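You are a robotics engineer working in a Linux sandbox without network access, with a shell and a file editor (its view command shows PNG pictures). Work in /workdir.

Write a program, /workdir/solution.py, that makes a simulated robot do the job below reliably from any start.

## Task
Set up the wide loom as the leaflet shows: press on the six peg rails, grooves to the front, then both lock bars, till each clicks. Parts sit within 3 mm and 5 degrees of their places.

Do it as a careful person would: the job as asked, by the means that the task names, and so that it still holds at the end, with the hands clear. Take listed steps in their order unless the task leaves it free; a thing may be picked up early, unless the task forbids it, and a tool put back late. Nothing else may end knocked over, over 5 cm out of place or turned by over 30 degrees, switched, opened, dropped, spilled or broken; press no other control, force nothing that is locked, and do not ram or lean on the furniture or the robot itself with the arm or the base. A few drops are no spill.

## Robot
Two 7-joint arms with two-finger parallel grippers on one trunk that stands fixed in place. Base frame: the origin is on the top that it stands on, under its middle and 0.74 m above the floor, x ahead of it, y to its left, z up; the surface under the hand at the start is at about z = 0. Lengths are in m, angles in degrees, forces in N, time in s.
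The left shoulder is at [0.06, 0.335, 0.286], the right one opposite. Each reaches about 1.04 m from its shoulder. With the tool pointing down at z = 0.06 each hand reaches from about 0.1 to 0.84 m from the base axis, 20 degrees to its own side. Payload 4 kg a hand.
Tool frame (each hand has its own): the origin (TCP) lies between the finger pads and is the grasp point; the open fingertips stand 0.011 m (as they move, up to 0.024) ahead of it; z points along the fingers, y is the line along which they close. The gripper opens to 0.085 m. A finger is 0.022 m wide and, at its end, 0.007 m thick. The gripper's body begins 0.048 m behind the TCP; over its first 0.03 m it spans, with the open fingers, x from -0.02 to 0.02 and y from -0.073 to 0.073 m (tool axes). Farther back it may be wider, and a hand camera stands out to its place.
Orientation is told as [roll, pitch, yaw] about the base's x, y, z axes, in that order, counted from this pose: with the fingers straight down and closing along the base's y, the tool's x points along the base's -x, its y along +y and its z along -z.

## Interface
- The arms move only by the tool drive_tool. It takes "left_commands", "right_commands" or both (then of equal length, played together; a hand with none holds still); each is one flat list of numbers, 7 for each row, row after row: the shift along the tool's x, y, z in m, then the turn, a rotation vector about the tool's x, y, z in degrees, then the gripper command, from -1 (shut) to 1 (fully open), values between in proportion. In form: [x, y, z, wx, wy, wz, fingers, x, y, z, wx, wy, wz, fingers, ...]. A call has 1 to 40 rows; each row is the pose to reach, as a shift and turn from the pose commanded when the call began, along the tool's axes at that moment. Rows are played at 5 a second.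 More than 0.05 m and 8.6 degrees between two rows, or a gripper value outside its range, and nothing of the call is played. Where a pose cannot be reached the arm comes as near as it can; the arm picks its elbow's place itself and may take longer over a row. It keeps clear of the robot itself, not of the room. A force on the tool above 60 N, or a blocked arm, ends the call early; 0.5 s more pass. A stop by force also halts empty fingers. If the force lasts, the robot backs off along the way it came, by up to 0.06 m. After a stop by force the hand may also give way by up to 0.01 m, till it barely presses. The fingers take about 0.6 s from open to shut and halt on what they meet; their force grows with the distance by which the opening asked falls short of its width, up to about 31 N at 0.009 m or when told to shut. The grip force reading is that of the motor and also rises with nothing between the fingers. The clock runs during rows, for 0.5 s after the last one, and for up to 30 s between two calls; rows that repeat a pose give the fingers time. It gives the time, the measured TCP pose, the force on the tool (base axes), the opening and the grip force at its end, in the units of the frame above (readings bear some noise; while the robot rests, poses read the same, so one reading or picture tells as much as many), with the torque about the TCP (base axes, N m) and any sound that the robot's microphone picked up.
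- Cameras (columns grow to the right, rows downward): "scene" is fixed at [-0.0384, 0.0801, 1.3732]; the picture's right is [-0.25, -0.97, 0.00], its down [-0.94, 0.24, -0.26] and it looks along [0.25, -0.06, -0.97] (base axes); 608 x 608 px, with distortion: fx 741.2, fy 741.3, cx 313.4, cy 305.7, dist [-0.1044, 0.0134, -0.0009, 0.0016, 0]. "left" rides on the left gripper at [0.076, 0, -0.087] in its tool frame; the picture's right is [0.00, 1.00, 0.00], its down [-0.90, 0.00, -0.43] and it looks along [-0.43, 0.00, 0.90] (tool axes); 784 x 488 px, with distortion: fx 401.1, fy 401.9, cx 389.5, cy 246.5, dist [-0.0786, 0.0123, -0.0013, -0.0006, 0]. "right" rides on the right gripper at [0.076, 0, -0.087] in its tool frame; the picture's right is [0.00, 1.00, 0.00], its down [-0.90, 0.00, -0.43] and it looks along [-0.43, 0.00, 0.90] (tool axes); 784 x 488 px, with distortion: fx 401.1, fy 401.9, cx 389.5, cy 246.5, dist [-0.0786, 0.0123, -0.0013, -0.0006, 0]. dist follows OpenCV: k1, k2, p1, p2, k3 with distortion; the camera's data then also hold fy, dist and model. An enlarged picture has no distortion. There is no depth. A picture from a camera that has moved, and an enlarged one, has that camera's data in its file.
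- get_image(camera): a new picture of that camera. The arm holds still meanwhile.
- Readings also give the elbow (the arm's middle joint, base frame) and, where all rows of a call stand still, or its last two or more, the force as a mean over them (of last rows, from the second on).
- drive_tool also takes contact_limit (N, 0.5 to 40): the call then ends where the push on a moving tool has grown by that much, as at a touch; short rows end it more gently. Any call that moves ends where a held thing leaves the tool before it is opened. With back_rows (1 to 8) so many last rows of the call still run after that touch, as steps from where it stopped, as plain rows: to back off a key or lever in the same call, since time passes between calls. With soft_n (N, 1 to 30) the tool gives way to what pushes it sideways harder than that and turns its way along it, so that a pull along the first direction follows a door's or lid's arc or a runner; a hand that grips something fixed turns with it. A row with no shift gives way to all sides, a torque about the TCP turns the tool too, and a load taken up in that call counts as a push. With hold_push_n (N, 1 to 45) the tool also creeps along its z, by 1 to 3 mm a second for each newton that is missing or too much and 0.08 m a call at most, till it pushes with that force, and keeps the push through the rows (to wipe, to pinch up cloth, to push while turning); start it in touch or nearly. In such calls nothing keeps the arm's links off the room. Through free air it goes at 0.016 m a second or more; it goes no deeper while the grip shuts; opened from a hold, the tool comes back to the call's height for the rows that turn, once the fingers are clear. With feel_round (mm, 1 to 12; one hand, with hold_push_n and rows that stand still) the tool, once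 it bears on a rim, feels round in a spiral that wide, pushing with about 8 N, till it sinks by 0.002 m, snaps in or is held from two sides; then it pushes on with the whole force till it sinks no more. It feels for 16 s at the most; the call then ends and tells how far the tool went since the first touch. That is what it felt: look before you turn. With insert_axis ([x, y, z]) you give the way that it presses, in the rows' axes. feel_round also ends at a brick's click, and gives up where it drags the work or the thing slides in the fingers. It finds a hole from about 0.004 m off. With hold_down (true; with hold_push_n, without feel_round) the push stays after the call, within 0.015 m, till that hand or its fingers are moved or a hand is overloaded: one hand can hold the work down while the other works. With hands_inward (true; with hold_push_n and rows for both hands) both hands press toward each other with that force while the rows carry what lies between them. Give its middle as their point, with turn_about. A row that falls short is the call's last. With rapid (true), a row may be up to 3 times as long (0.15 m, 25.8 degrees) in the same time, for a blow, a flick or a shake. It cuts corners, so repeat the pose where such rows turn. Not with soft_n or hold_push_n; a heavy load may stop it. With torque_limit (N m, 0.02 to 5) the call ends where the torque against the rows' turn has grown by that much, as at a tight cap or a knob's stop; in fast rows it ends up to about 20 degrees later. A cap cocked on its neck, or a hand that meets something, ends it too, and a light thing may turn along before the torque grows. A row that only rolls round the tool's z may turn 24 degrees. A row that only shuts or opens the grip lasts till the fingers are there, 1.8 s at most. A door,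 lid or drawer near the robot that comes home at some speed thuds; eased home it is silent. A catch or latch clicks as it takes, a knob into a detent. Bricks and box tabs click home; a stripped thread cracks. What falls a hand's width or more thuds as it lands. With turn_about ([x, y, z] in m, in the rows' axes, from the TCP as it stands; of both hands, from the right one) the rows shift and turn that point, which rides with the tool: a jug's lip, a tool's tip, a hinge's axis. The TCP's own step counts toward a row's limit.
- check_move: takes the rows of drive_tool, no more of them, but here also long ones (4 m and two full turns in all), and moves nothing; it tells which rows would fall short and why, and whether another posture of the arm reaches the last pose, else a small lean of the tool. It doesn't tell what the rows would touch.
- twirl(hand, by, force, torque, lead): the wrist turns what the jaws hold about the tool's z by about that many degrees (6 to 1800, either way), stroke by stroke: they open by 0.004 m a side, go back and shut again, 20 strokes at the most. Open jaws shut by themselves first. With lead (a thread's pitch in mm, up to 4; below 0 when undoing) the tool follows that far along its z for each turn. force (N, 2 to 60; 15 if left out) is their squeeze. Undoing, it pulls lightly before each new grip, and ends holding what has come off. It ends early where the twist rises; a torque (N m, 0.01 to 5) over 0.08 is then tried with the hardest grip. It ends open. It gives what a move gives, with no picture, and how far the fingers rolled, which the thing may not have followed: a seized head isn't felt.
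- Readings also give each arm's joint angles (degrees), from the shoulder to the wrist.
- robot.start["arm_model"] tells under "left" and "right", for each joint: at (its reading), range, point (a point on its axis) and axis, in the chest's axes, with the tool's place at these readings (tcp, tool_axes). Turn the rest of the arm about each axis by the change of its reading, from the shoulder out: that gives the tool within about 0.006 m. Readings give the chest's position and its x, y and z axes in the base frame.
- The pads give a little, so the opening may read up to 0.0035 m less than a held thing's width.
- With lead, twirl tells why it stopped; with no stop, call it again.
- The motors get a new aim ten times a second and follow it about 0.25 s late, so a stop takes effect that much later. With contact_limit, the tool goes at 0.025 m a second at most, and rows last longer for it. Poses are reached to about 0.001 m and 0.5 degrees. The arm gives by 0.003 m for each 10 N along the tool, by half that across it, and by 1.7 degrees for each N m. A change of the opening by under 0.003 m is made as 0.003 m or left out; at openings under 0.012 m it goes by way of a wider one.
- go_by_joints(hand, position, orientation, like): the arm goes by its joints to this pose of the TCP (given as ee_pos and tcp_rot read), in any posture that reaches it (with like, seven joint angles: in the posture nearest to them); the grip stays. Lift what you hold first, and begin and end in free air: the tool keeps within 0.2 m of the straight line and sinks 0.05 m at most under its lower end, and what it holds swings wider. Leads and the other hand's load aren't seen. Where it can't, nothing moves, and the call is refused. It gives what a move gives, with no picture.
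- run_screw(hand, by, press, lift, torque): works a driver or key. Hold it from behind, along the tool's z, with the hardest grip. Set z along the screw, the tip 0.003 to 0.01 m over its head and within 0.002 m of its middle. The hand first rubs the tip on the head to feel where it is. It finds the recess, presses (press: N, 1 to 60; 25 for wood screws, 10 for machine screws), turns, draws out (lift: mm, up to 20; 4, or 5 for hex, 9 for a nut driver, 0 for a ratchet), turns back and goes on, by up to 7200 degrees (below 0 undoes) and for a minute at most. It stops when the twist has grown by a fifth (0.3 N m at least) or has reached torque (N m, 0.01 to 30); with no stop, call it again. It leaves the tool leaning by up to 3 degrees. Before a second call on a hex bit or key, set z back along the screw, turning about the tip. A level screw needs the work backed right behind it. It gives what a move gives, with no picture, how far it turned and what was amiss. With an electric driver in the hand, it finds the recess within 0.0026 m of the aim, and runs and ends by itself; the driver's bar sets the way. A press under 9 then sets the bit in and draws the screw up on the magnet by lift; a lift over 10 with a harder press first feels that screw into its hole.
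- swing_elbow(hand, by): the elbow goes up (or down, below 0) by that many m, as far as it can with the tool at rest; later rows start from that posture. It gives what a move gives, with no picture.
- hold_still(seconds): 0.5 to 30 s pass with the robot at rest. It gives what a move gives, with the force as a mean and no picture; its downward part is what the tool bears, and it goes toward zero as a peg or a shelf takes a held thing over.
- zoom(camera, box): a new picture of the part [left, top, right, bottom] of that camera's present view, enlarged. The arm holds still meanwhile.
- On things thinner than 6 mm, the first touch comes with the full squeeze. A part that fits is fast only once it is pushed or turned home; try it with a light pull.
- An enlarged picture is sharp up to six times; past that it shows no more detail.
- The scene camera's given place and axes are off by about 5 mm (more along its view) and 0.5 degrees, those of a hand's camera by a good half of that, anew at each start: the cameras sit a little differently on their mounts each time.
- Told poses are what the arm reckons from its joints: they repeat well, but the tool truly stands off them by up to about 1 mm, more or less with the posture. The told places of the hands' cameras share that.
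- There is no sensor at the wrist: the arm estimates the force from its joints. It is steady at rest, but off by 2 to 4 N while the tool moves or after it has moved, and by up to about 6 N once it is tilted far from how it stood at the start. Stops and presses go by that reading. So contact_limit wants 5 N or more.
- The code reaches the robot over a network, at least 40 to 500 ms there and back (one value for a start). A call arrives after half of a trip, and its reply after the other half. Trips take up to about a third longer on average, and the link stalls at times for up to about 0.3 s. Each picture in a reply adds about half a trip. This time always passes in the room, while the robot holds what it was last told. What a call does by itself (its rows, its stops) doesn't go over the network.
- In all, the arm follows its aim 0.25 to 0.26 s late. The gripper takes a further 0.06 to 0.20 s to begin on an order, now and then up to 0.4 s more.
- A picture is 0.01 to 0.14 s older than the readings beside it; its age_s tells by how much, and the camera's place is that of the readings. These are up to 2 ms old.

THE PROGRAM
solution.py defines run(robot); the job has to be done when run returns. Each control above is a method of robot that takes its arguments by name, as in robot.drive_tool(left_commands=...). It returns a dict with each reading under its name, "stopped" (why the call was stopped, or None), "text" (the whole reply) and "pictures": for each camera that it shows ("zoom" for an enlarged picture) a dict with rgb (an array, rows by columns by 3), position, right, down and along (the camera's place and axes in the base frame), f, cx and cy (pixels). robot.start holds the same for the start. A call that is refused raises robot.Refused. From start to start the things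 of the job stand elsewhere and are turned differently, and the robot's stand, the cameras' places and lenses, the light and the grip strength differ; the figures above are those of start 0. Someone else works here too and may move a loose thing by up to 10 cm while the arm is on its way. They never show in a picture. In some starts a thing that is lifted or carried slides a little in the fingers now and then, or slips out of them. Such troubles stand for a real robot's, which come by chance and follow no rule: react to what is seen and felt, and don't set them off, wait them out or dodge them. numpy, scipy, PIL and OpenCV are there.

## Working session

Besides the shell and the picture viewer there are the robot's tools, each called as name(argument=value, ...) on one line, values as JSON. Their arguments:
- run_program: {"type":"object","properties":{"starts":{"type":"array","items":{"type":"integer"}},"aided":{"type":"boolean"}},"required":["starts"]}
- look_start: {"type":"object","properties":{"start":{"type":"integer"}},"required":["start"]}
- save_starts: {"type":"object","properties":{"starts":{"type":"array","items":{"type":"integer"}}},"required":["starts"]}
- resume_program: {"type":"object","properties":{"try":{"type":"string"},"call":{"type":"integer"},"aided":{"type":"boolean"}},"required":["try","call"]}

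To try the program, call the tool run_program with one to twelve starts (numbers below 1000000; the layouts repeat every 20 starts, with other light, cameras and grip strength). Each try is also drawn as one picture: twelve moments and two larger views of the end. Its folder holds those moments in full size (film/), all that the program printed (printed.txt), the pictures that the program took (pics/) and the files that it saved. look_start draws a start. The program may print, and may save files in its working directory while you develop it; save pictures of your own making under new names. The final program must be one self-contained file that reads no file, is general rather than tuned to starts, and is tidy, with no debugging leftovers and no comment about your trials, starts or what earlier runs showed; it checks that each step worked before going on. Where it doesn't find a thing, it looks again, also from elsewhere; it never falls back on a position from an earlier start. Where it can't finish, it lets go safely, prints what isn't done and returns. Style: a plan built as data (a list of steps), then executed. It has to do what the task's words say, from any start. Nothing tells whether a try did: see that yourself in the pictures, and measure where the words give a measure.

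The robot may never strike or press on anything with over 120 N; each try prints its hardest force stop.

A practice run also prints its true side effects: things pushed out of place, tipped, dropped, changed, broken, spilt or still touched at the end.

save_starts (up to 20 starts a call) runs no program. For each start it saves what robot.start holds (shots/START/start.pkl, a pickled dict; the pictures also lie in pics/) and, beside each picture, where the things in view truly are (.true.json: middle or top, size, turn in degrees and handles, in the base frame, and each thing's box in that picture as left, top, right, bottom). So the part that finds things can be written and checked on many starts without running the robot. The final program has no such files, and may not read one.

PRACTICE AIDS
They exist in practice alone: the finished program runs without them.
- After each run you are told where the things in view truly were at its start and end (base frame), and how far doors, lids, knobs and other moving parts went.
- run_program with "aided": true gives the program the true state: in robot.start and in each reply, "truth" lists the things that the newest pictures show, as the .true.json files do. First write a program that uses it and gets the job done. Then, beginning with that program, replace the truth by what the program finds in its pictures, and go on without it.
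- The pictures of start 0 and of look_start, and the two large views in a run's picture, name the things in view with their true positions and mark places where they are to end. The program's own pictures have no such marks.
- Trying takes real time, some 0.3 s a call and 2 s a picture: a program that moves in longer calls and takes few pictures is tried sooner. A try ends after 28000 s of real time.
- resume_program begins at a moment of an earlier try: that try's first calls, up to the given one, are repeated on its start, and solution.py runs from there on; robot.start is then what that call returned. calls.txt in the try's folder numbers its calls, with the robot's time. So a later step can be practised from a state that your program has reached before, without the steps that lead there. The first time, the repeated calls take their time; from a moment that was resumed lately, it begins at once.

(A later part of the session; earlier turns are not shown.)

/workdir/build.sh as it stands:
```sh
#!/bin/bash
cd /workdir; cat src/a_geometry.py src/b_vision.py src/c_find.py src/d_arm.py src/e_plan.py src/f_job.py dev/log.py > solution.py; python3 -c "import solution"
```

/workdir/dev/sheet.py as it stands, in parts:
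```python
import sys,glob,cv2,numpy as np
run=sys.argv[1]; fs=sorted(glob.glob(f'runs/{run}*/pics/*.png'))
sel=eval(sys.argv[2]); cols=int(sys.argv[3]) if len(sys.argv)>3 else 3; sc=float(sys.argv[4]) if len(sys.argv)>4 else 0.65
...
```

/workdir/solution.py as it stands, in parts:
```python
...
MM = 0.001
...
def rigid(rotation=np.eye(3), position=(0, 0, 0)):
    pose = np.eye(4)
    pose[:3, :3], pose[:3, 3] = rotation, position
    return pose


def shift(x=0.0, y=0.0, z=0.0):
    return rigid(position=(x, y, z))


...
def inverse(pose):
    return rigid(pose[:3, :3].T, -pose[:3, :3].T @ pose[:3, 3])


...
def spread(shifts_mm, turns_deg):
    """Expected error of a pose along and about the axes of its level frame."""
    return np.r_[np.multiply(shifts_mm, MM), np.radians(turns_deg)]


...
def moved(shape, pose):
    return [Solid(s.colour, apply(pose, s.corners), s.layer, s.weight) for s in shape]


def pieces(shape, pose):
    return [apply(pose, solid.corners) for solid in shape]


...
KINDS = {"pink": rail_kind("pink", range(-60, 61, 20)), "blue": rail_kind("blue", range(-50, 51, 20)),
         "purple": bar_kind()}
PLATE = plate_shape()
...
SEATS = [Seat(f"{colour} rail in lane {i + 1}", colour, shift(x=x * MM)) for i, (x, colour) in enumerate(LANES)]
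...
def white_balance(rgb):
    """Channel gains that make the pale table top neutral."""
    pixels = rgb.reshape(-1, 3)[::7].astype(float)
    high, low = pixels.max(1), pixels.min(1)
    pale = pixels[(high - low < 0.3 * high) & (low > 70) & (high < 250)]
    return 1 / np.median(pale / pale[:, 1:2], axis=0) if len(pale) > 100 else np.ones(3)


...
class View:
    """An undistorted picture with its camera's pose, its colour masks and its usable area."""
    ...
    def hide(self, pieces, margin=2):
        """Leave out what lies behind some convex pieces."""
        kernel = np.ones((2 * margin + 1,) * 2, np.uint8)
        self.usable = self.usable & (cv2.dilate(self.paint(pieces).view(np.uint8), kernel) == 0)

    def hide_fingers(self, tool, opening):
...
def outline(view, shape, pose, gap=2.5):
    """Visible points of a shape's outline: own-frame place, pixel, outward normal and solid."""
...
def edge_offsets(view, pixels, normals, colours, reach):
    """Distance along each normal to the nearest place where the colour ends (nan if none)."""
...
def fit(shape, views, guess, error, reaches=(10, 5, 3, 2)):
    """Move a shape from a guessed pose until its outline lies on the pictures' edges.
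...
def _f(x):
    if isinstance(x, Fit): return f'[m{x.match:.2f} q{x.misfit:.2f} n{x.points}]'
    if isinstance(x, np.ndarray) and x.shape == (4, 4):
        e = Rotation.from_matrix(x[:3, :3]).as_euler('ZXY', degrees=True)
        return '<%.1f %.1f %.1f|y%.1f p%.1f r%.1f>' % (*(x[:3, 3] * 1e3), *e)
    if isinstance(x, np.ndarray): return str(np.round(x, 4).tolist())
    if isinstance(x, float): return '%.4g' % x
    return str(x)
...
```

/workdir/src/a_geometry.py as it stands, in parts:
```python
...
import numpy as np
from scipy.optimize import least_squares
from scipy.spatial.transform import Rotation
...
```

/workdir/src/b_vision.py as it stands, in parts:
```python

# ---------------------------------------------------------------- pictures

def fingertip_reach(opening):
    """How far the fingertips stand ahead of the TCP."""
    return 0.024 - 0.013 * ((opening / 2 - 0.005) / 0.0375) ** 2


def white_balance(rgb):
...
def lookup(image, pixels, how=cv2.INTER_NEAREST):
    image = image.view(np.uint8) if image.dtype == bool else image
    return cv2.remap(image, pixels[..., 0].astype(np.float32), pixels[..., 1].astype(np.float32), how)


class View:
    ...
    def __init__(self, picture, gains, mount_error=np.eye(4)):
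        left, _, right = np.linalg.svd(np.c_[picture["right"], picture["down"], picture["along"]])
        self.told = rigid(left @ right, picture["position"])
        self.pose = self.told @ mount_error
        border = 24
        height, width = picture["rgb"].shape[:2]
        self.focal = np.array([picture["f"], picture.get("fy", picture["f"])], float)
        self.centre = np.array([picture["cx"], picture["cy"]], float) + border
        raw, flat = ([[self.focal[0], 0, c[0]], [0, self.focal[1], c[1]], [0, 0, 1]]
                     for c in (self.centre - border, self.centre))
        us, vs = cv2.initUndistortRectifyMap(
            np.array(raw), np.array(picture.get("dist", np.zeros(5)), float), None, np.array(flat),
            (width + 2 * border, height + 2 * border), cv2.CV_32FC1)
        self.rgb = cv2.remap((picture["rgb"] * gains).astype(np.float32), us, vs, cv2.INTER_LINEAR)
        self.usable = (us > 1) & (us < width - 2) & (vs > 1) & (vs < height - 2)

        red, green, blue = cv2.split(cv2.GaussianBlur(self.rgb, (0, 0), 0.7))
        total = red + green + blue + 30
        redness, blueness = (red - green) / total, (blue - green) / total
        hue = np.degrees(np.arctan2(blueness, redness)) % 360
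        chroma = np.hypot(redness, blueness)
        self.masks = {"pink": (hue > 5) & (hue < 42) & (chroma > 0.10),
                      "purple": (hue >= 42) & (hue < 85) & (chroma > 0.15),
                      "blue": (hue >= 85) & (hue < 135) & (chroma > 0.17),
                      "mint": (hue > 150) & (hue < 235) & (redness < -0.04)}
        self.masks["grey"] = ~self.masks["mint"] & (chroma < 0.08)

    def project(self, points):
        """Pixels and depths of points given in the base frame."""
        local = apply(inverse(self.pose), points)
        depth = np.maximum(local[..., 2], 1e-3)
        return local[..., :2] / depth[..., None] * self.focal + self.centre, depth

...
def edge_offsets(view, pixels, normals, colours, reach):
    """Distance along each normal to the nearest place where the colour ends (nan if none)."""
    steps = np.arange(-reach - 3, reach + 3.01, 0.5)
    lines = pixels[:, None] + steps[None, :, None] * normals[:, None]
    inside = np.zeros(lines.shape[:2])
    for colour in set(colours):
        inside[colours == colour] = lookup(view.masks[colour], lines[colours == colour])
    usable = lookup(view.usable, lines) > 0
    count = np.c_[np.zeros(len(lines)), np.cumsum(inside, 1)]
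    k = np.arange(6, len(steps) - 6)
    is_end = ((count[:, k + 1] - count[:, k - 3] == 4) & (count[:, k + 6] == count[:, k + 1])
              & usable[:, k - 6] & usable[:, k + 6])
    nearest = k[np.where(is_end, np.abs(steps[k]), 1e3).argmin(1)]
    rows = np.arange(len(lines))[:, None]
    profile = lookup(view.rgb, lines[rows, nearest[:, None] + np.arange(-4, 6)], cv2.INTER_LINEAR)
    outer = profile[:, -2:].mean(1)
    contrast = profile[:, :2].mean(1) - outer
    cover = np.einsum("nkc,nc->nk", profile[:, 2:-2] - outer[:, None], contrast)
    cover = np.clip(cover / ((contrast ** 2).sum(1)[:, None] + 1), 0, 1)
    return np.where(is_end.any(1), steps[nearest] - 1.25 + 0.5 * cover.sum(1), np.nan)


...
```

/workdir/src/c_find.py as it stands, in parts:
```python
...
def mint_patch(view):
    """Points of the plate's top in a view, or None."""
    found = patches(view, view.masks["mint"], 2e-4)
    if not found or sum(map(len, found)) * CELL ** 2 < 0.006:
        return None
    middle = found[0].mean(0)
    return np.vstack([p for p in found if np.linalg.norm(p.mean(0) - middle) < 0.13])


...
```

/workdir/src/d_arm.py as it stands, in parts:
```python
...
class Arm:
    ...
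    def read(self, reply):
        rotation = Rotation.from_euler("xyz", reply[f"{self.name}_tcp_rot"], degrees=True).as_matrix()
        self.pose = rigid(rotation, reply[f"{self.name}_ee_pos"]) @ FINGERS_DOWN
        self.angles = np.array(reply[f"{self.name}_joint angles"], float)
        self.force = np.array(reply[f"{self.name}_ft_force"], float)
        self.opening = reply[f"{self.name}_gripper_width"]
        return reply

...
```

View /workdir/v/a.png

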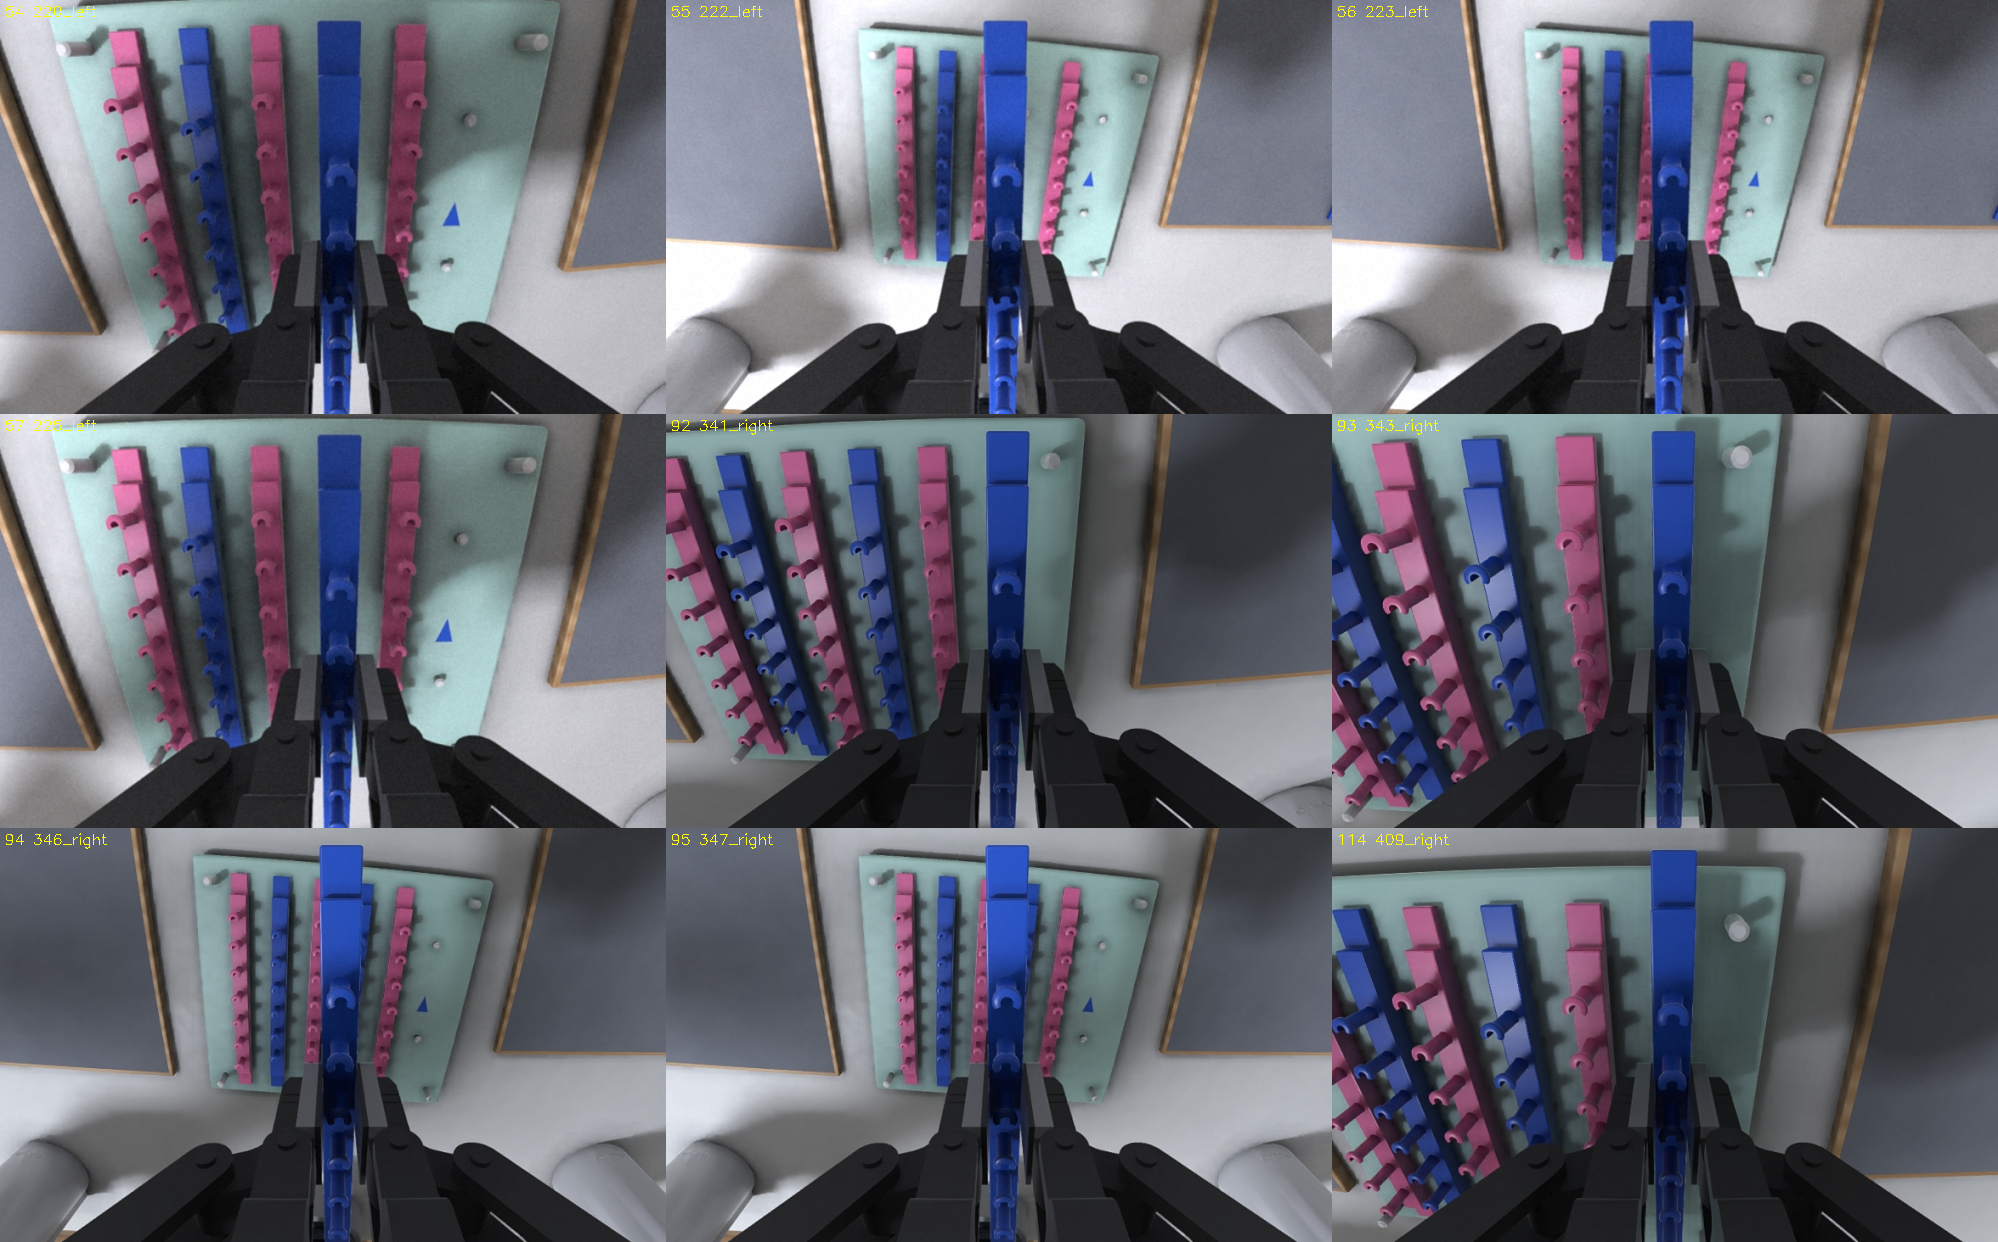

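```bash
cd /workdir && cat > dev/dbg.py <<'EOF'
import sys,json,glob; sys.path.insert(0,'.')
from solution import *
from solution import _f
CAM=rigid(np.c_[[0,1,0],[-0.9,0,-0.43],[-0.43,0,0.9]],[0.076,0,-0.087])
def pics(run): return sorted(glob.glob(f'runs/{run}*/pics/*.png'))
def rawpic(f):
    p=json.load(open(f[:-4]+'.json')); p['rgb']=cv2.imread(f)[:,:,::-1]; return p
def load(f,err=np.eye(4),opening=None):
    name=f[:-4].split('_')[-1]
    import os
    p0=rawpic(os.path.dirname(f)+f'/000_{name}.png')
    v=View(rawpic(f),white_balance(p0['rgb']),err)
    u,_,w=np.linalg.svd(CAM[:3,:3]); c=rigid(u@w,CAM[:3,3])
    v.tool=v.told@inverse(c)
    if opening is not None: v.hide_fingers(v.tool,opening)
    return v
def P(x,y,z,yaw=0,p=0,r=0): return rigid(Rotation.from_euler('ZXY',[yaw,p,r],degrees=True).as_matrix(),np.array([x,y,z])*MM)
def overlay(v,items,S=2,gain=1.3):
    im=np.clip(v.rgb*gain,0,255).astype(np.uint8)[:,:,::-1].copy(); im[~v.usable]//=2
    im=cv2.resize(im,None,fx=S,fy=S,interpolation=cv2.INTER_CUBIC)
    for shape,pose in items:
        pts,px,n,own=outline(v,shape,pose)
        off=edge_offsets(v,px,n,np.array([s.colour for s in shape])[own],3) if len(px) else []
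        for p,o in zip(px,off):
            c=(0,255,0) if abs(o)<1.5 else (0,255,255) if np.isfinite(o) else (0,0,255)
            cv2.circle(im,tuple(np.round((p+.5)*S-.5).astype(int).tolist()),1,c,-1)
    return im
def maskim(v):
    im=np.zeros(v.rgb.shape,np.uint8)
    for k,c in dict(grey=(90,90,90),mint=(150,220,150),pink=(180,100,255),blue=(255,80,0),purple=(200,0,160)).items(): im[v.masks[k]]=c
    return im
EOF
cat > dev/t2.py <<'EOF'
from dbg import *
fs=pics('006'); E=P(-2.4,3.6,5.3,.1,-.1,-.1)
plate=P(286.3,-18,16.2,-94.6)
shape=PLATE+[s for seat in SEATS[:5] for s in moved(KINDS[seat.colour].shape,seat.pose)]
out=[]
for i,h in ((92,50),(93,10)):
    v=load(fs[i],E,0.0118)
    k=KINDS['blue']
    r=fit(k.shape,[v],plate@SEATS[5].pose@shift(z=h*MM),spread([2,4,2],[3,1,1])); print(_f(r),_f(r.pose))
    a=overlay(v,[(k.shape,r.pose)])
    v.hide(pieces(k.shape,r.pose),3)
    q=fit(shape,[v],plate,spread([5,5,1],[.25,.25,2])); print(_f(q),_f(q.pose))
    b=overlay(v,[(shape,q.pose)])
    cv2.imwrite(f'v/o{i}a.png',a[:,500:1150]); cv2.imwrite(f'v/o{i}b.png',np.hstack([b[:,:1200],a[:,600:1050]]))
    cv2.imwrite(f'v/m{i}.png',maskim(v))
EOF
python3 dev/t2.py
```

```text
Traceback (most recent call last):
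  File "/workdir/dev/t2.py", line 9, in <module>
    r=fit(k.shape,[v],plate@SEATS[5].pose@shift(z=h*MM),spread([2,4,2],[3,1,1])); print(_f(r),_f(r.pose))
                                                                                        ^^
NameError: name '_f' is not defined
```

View /workdir/v/o93b.png

```text
The path /workdir/v/o93b.png does not exist. Please provide a valid path.
```

View /workdir/v/m93.png

```text
The path /workdir/v/m93.png does not exist. Please provide a valid path.
```

```bash
cd /workdir && sed -i 's/^from solution import _f/from solution import _f as F/' dev/dbg.py && sed -i 's/_f(/F(/g' dev/t2.py && python3 dev/t2.py
```

```text
[m0.88 q0.35 n378] <282.1 -92.9 65.7|y-95.1 p0.5 r0.2>
[m0.68 q1.03 n2414] <286.3 -18.1 16.1|y-94.6 p-0.0 r-0.2>
[m0.89 q0.44 n425] <280.9 -93.0 24.8|y-94.5 p0.1 r0.1>
[m0.58 q1.30 n1891] <286.4 -18.1 16.2|y-94.6 p-0.1 r-0.1>
```

View /workdir/v/o93b.png

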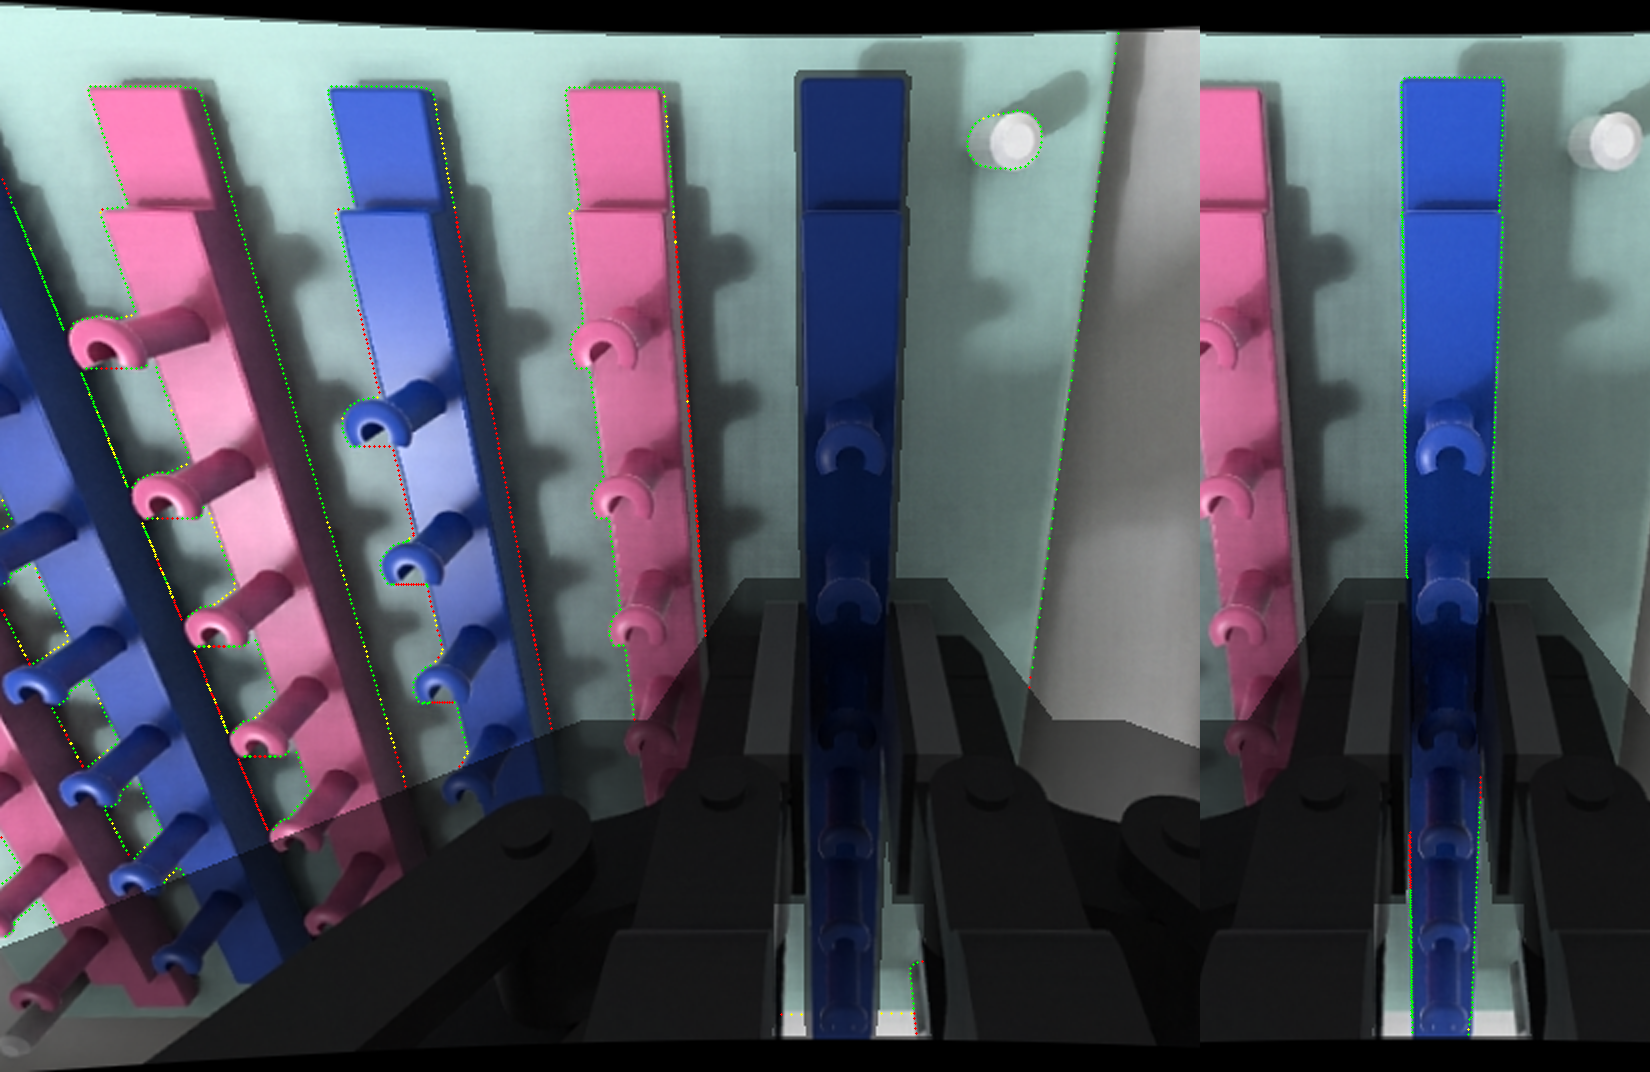

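View /workdir/v/m93.png

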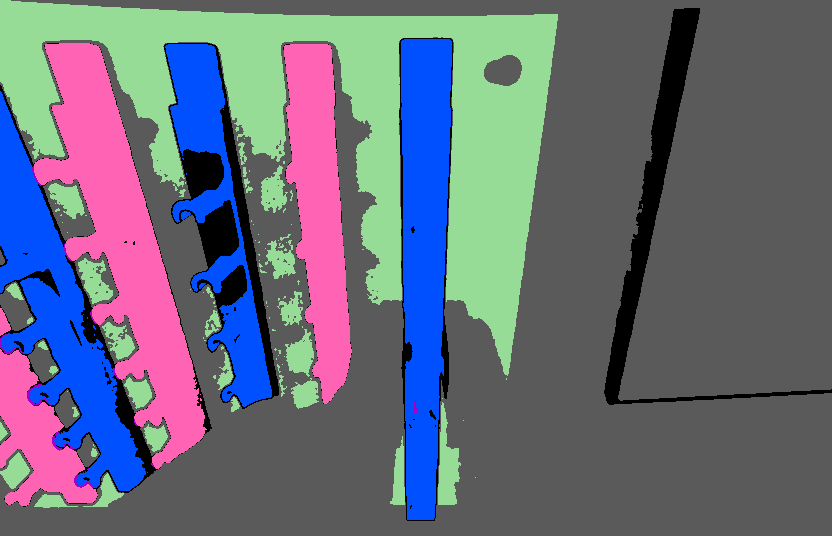

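```bash
cd /workdir && ls shots/0 shots/0/pics 2>/dev/null; python3 -c "
import json,glob
f=glob.glob('shots/0/**/*scene*.true.json',recursive=True)[0]
d=json.load(open(f)); print(json.dumps(d)[:2500])"; cat dev/base.py dev/m5.py | head -110
```

```text
shots/0:
pics
start.pkl

shots/0/pics:
000_left.json
000_left.png
000_left.true.json
000_right.json
000_right.png
000_right.true.json
000_scene.json
000_scene.png
000_scene.true.json
{"time_s": 0.0, "things": [{"name": "wide loom plate", "centre": [0.286, -0.018, 0.017], "size": [0.22, 0.2, 0.033], "yaw": -95.0, "tilt": 0, "foot_top_z": [0.0, 0.033], "box": [258, 267, 390, 387]}, {"name": "pink peg rail", "centre": [0.308, 0.177, 0.019], "size": [0.012, 0.178, 0.023], "yaw": -93.0, "tilt": 0, "foot_top_z": [0.008, 0.031], "box": [210, 294, 231, 385]}, {"name": "blue peg rail", "centre": [0.316, 0.307, 0.019], "size": [0.012, 0.178, 0.023], "yaw": -93.0, "tilt": 0, "foot_top_z": [0.008, 0.031], "box": [144, 306, 162, 398]}, {"name": "pink peg rail", "centre": [0.33, -0.293, 0.014], "size": [0.012, 0.178, 0.023], "yaw": -100.0, "tilt": 90, "foot_top_z": [0.008, 0.02], "box": [444, 226, 466, 315]}, {"name": "blue peg rail", "centre": [0.312, 0.242, 0.019], "size": [0.012, 0.178, 0.023], "yaw": -93.0, "tilt": 0, "foot_top_z": [0.008, 0.031], "box": [177, 300, 196, 392]}, {"name": "pink peg rail", "centre": [0.33, -0.215, 0.019], "size": [0.012, 0.178, 0.023], "yaw": -91.0, "tilt": 0, "foot_top_z": [0.008, 0.031], "box": [402, 237, 432, 325]}, {"name": "blue peg rail", "centre": [0.327, -0.345, 0.019], "size": [0.012, 0.178, 0.023], "yaw": -91.0, "tilt": 0, "foot_top_z": [0.008, 0.031], "box": [466, 223, 497, 309]}, {"name": "purple lock bar", "centre": [0.445, 0.234, 0.021], "size": [0.204, 0.014, 0.026], "yaw": -93.0, "tilt":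 0, "foot_top_z": [0.008, 0.034], "box": [123, 265, 229, 292]}, {"name": "purple lock bar", "centre": [0.462, -0.283, 0.021], "size": [0.204, 0.014, 0.026], "yaw": -91.0, "tilt": 0, "foot_top_z": [0.008, 0.034], "box": [380, 195, 482, 225]}, {"name": "wide loom leaflet", "centre": [0.606, -0.05, 0.133], "size": [0.42, 0.193, 0.265], "yaw": -91.0, "tilt": 0, "foot_top_z": [0.0, 0.265], "box": [192, 55, 412, 239]}, {"name": "right rail board", "centre": [0.357, -0.281, 0.004], "size": [0.22, 0.26, 0.008], "yaw": -91.0, "tilt": 0, "foot_top_z": [0.0, 0.008], "box": [373, 188, 517, 337]}, {"name": "left rail board", "centre": [0.34, 0.24, 0.004], "size": [0.22, 0.26, 0.008], "yaw": -93.0, "tilt": 0, "foot_top_z": [0.0, 0.008], "box": [120, 258, 253, 409]}]}
import numpy as np, cv2, pickle, time
from scipy.spatial.transform import Rotation as Rot
R0 = np.diag([-1.0, 1.0, -1.0])
def rpy(r, p, y):
    return Rot.from_euler('xyz', [r, p, y], degrees=True).as_matrix() @ R0
class Arm:
    def __init__(s, robot, name):
        s.robot, s.name = robot, name
        s.p = np.array(robot.start[name + '_ee_pos'], float)
        s.R = rpy(*robot.start[name + '_tcp_rot'])
        s.g = 1.0
    def rows(s, p, R, g, step=0.04, turn=8.0, hold=1):
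        d = s.R.T @ (np.array(p) - s.p)
        w = Rot.from_matrix(s.R.T @ R).as_rotvec(degrees=True)
        n = int(max(1, np.ceil(np.linalg.norm(d) / step), np.ceil(np.linalg.norm(w) / turn)))
        rows = [list(d * k / n) + list(w * k / n) + [g] for k in range(1, n + 1)]
        rows += [rows[-1]] * hold
        return [float(v) for r in rows for v in r]
    def go(s, p, R=None, g=None, step=0.04, hold=1, **kw):
        R = s.R if R is None else R
        g = s.g if g is None else g
        r = s.robot.drive_tool(**{s.name + '_commands': s.rows(p, R, g, step, hold=hold)}, **kw)
        s.p, s.R, s.g = np.array(p, float), R, g
        print(s.name, 'go', np.round(p, 4), '->', r[s.name + '_ee_pos'], r[s.name + '_tcp_rot'], r['stopped'], r[s.name+'_ft_force'], r[s.name+'_gripper_width'])
        return r
import sys; sys.path.insert(0,'dev')
from vis0 import *
S=pickle.load(open('runs/004_start0/S.pkl','rb'))
V={k:View(list(r['pictures'].values())[0]) for k,r in S.items()}
for v in V.values():
    h,w=v.valid.shape; m=np.ones((h,w),np.uint8)
    cv2.fillPoly(m,[np.array([[235,315],[290,315],[290,400],[250,540],[0,540],[0,420],[120,410]]),np.array([[555,315],[610,315],[710,410],[832,420],[832,540],[590,540],[555,400]])],0); v.valid&=m>0
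def cpeg(y,rings,cut,n=9):
    t=np.linspace(-cut,np.pi+cut,n)
    return np.vstack([np.c_[r*np.cos(t),y+r*np.sin(t),np.full(n,z)] for r,z in rings])*MM
def bev(x,y,z,b):
    f=lambda r:(r[0]+b,r[1]-b)
    return np.vstack([box(x,f(y),f(z)),box(f(x),y,f(z)),box(f(x),f(y),z)])
D=dict(rb=.4,Bb=.5,Hb=1.5,Pb=1.5,bias=0,stb=0,pitch=30,tw=5,t0=-5,t1=9,p1=40,p0=-50,b1=50,b0=-30,sr=3,sh=5,px=95,py=82,pr=3,ph=18,hx=110,hy=100,hx0=110,hy0=100,th=15,
  rw=6,rl=89,bl=76,tab=4,bh=9,pp=20,stem=2.5,head=3.5,hz=21,top=23,cut=.5,
  Bl=102,Bw=7,Bh=12,Hl=20,Hw=5,Hh=26)
def plate(d):
    s=[]
    for i in range(6):
        x=(i-2.5)*d['pitch'];c=['pink','blue'][i%2]
        s.append((c,np.array([[x-d['tw'],d['t0'],0],[x+d['tw'],d['t0'],0],[x,d['t1'],0]])*MM))
        for y in ((d['p1'],d['p0']),(d['b1'],d['b0']))[i%2]: s.append(('grey',prism(x,y,[(d['sr'],0),(d['sr'],d['sh']-1),(d['sr']-1,d['sh'])])))
    for x in(-1,1):
        for y in(-1,1): s.append(('grey',prism(x*d['px'],y*d['py'],[(d['pr'],0),(d['pr'],d['ph']-1),(d['pr']-1,d['ph'])])))
    s.append(('mint',bev((-d['hx'],d['hx']),(-d['hy'],d['hy']),(-16,0),d['Pb'])))
    return s
def rail(d,c):
    w=d['rw'];s=[bev((-w,w),(-d['rl'],d['rl']),(0,d['tab']),d['rb']),bev((-w,w),(-d['bl'],d['bl']),(0,d['bh']),d['rb'])]
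    n=7 if c=='pink' else 6
    for i in range(n):
        y=(i-(n-1)/2)*d['pp']
        s+=[cpeg(y,[(d['stem'],d['bh']),(d['stem'],d['top'])],d['cut']),cpeg(y,[(d['head'],d['hz']),(d['head'],d['top']-.4)],d['cut'])]
    return [(c,v) for v in s]
def bar(d): return [('purple',bev((-d['Bl'],d['Bl']),(-d['Bw'],d['Bw']),(0,d['Bh']),d['Bb'])),('purple',bev((-d['Hl'],d['Hl']),(-d['Hw'],d['Hw']),(d['Bh']-2,d['Hh']),d['Hb']))]
def pose(x,y,z,yaw,roll=0): return rigid(Rot.from_euler('z',yaw,degrees=True).as_matrix()@Rot.from_euler('y',roll,degrees=True).as_matrix(),(x,y,z))
RV=['railA','railB','railC','railF','railD','railE','railG','barB']
objs=[('plate',plate,[.286,-.018,.016,-95],0,[f'plate{i}' for i in range(7)]),
 ('p',lambda d:rail(d,'pink'),[.33,-.215,.008,-91],0,RV),('b',lambda d:rail(d,'blue'),[.327,-.345,.008,-91],0,RV),
 ('l',lambda d:rail(d,'pink'),[.331,-.283,.014,80],-90,RV),('bar',bar,[.462,-.283,.008,-91],0,['barA','barB','railC','railD','railB'])]
names=list(D)
x=np.r_[np.zeros(6),np.concatenate([np.array(o[2])*[1e3,1e3,1e3,1] for o in objs]),[D[n] for n in names],np.zeros(6*len(V))]
x0=x.copy(); sig=np.r_[[5]*3,[.5]*3,[30,30,2,30]*len(objs),[3]*len(names),[.4,.4,.4,.07,.07,.07]*len(V)]
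vk=list(V)
def tw(v): return twist(np.r_[v[:3]*MM,np.radians(v[3:])])
def unpack(x):
    d=dict(zip(names,x[6+4*len(objs):]))
    e=x[6+4*len(objs)+len(names):].reshape(-1,6)
    cams={k:inv(V[k].told@tw(x[:6])@tw(e[i])) for i,k in enumerate(vk)}
    return d,cams,[pose(*(x[6+4*i:9+4*i]*MM),x[9+4*i],o[3]) for i,o in enumerate(objs)]
for it,reach in enumerate([16,10,6,4,3,3]):
    d,cams,T=unpack(x);obs=[]
    for i,o in enumerate(objs):
        so=o[1](d)
        for k in o[4]:
            O,c=outline(V[k],so,cams[k]@T[i],3)
            if it<2: m=c!='grey';O,c=O[m],c[m]
            if not len(O): continue
            uv,f=edges(V[k],O,c,reach);obs.append((i,k,O[f],uv[f],c[f],f.mean()))
    def res(x,split=False):
        d,cams,T=unpack(x);W=[np.vstack([v for _,v in o[1](d)]) for o in objs];r=[]
        for i,k,O,uv,c,_ in obs:
            P=W[i][O[:,1].astype(int)]*(1-O[:,3:4])+W[i][O[:,2].astype(int)]*O[:,3:4]
            r.append(((V[k].pixels(apply(cams[k]@T[i],P))-uv)*O[:,6:8]).sum(1).__add__(d['bias'])*np.where(c=='mint',.3,1))
        if split: return r
        r=np.concatenate(r); s=reach/5
        return np.r_[np.sign(r)*s*np.sqrt(np.log1p((r/s)**2)),(x-x0)/sig]
    x=least_squares(res,x,max_nfev=5).x
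d,cams,T=unpack(x)
print('cam',x[:6].round(2));print(x[6:6+4*len(objs)].reshape(-1,4).round(2));print({k:round(float(v),2) for k,v in d.items()})
print(x[6+4*len(objs)+len(names):].reshape(-1,6)[:8].round(2))
for o,r in zip(obs,res(x,True)):
    if o[0]==0 or o[1]=='railB': print(objs[o[0]][0],o[1],len(r),round(o[5],2),{str(c):round(float(r[o[4]==c].std()),2) for c in set(o[4])})
```

```bash
cd /workdir && cp -r src src_v1 && python3 - <<'EOF'
import re
p='src/b_vision.py'; s=open(p).read()
old=s[s.index("        hue = np.degrees(np.arctan2(blueness, redness)) % 360"):s.index("    def project(self, points):")]
new='''        self.strength = {}
        for colour, (hue, chroma) in TINTS.items():
            cos, sin = np.cos(np.radians(hue)), np.sin(np.radians(hue))
            along, across = cos * redness + sin * blueness, cos * blueness - sin * redness
            self.strength[colour] = np.clip((along - np.abs(across)) / chroma, 0, 1).astype(np.float32)
        self.strength["grey"] = np.clip(1 - 1.3 * self.strength["mint"] - self.strength["pink"]
                                        - self.strength["blue"] - self.strength["purple"], 0, 1)

    def mask(self, colour):
        return self.strength[colour] > 0.55

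'''
s=s.replace(old,new)
s=s.replace('''# ---------------------------------------------------------------- pictures

''','''# ---------------------------------------------------------------- pictures

# Hue, and the chroma that counts as the full colour, in the plane of redness and blueness.
TINTS = {"pink": (22, 0.16), "purple": (62, 0.20), "blue": (112, 0.22), "mint": (198, 0.06)}


''')
old=s[s.index("    inside = np.zeros(lines.shape[:2])"):s.index("    nearest = k[np.where(is_end")]
new='''    strength = np.zeros(lines.shape[:2])
    for colour in set(colours):
        strength[colours == colour] = lookup(view.strength[colour], lines[colours == colour], cv2.INTER_LINEAR)
    usable = lookup(view.usable, lines) > 0
    total = np.c_[np.zeros(len(lines)), np.cumsum(strength, 1)]
    k = np.arange(6, len(steps) - 6)
    before, after = (total[:, k + 1] - total[:, k - 3]) / 4, (total[:, k + 5] - total[:, k + 1]) / 4
    drop = before - after
    is_end = ((drop > 0.2) & (after < 0.6 * before) & (drop >= maximum_filter1d(drop, 7, axis=1))
              & usable[:, k - 6] & usable[:, k + 6])
'''
s=s.replace(old,new)
open(p,'w').write(s)
p='src/a_geometry.py'; s=open(p).read()
s=s.replace("from scipy.optimize","from scipy.ndimage import maximum_filter1d\nfrom scipy.optimize"); open(p,'w').write(s)
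p='src/c_find.py'; s=open(p).read()
s=s.replace("view.masks[colour]","view.mask(colour)").replace('view.masks["mint"]','view.mask("mint")'); open(p,'w').write(s)
p='dev/dbg.py'; s=open(p).read()
s=s.replace("v.masks[k]","v.mask(k)"); open(p,'w').write(s)
EOF
./build.sh; python3 - <<'EOF'
import sys; sys.path.insert(0,'/workdir/dev')
import os; os.chdir('/workdir')
from dbg import *
# hue / chroma statistics of strongly coloured pixels in the saved starts
for st in range(0,20,2):
    import pickle
    S=pickle.load(open(f'shots/{st}/start.pkl','rb'))
    for cam in ('left','right'):
        p=S['pictures'][cam]; g=white_balance(p['rgb']); im=cv2.GaussianBlur((p['rgb']*g).astype(np.float32),(0,0),.7)
        r,gg,b=cv2.split(im); t=r+gg+b+30; R=(r-gg)/t; B=(b-gg)/t; h=np.degrees(np.arctan2(B,R))%360; c=np.hypot(R,B)
        out=[]
        for n,lo,hi,c0 in(('pink',5,42,.15),('purple',45,85,.2),('blue',90,135,.2),('mint',160,235,.045),('board',70,150,.025)):
            m=(h>lo)&(h<hi)&(c>c0)&((c<.1) if n=='board' else True)
            if m.sum()>150: out.append(f'{n} {np.median(h[m]):.0f} {np.median(c[m]):.3f}')
        print(st,cam,g.round(2),' | '.join(out))
EOF
python3 dev/t2.py
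```

```text
0 left [1.   1.   0.97] pink 18 0.203 | purple 58 0.227 | blue 109 0.220 | mint 211 0.062 | board 107 0.035
0 right [1.01 1.   0.97] pink 20 0.216 | purple 59 0.260 | blue 108 0.247 | mint 201 0.057 | board 108 0.033
2 left [0.96 1.   1.  ] pink 24 0.207 | purple 57 0.254 | blue 107 0.242 | mint 195 0.058 | board 107 0.032
2 right [0.99 1.   1.01] pink 24 0.220 | purple 58 0.259 | blue 108 0.246 | mint 192 0.053 | board 106 0.031
4 left [0.97 1.   0.98] pink 21 0.203 | purple 57 0.245 | blue 107 0.234 | mint 200 0.058 | board 109 0.033
4 right [1.02 1.   0.96] pink 25 0.220 | purple 58 0.261 | blue 108 0.264 | mint 194 0.055 | board 105 0.033
6 left [0.98 1.   1.  ] pink 25 0.199 | purple 57 0.269 | blue 110 0.308 | mint 191 0.058 | board 109 0.032
6 right [0.95 1.   1.03] pink 23 0.223 | purple 58 0.257 | blue 107 0.268 | mint 186 0.052 | board 101 0.031
8 left [0.99 1.   0.96] pink 25 0.224 | purple 57 0.281 | blue 110 0.314 | mint 192 0.059 | board 111 0.034
8 right [0.96 1.   1.  ] pink 25 0.230 | purple 58 0.251 | blue 108 0.294 | mint 185 0.053 | board 100 0.034
10 left [0.97 1.   1.01] pink 21 0.193 | purple 58 0.251 | blue 107 0.250 | mint 193 0.058 | board 109 0.031
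10 right [0.98 1.   1.02] pink 24 0.220 | purple 59 0.255 | blue 108 0.279 | mint 189 0.055 | board 106 0.032
12 left [0.94 1.   1.02] pink 25 0.211 | purple 57 0.273 | mint 206 0.059 | board 102 0.031
12 right [0.96 1.   1.01] pink 25 0.223 | purple 58 0.252 | blue 108 0.287 | mint 193 0.054 | board 101 0.030
14 left [0.98 1.   0.99] pink 17 0.205 | purple 57 0.237 | blue 109 0.218 | mint 208 0.062 | board 110 0.031
14 right [0.96 1.   1.01] pink 19 0.219 | purple 58 0.261 | blue 107 0.250 | mint 200 0.055 | board 105 0.032
16 left [0.96 1.   1.03] pink 19 0.193 | purple 57 0.258 | blue 108 0.274 | mint 191 0.057 | board 105 0.031
16 right [0.92 1.   1.07] pink 23 0.219 | purple 58 0.256 | blue 107 0.264 | mint 185 0.054 | board 102 0.031
18 left [0.99 1.   0.99] pink 22 0.197 | purple 57 0.249 | blue 108 0.261 | mint 195 0.057 | board 109 0.031
18 right [0.98 1.   1.01] pink 25 0.229 | purple 58 0.263 | blue 108 0.274 | mint 189 0.053 | board 104 0.032
[m0.90 q0.29 n353] <282.0 -92.9 66.3|y-95.1 p0.2 r-0.2>
[m0.87 q0.51 n2405] <286.3 -18.1 15.9|y-94.6 p-0.0 r-0.0>
[m0.89 q0.34 n431] <280.9 -93.0 25.3|y-94.5 p0.9 r0.1>
[m0.79 q0.67 n1891] <286.4 -18.2 16.2|y-94.6 p-0.1 r-0.1>
```

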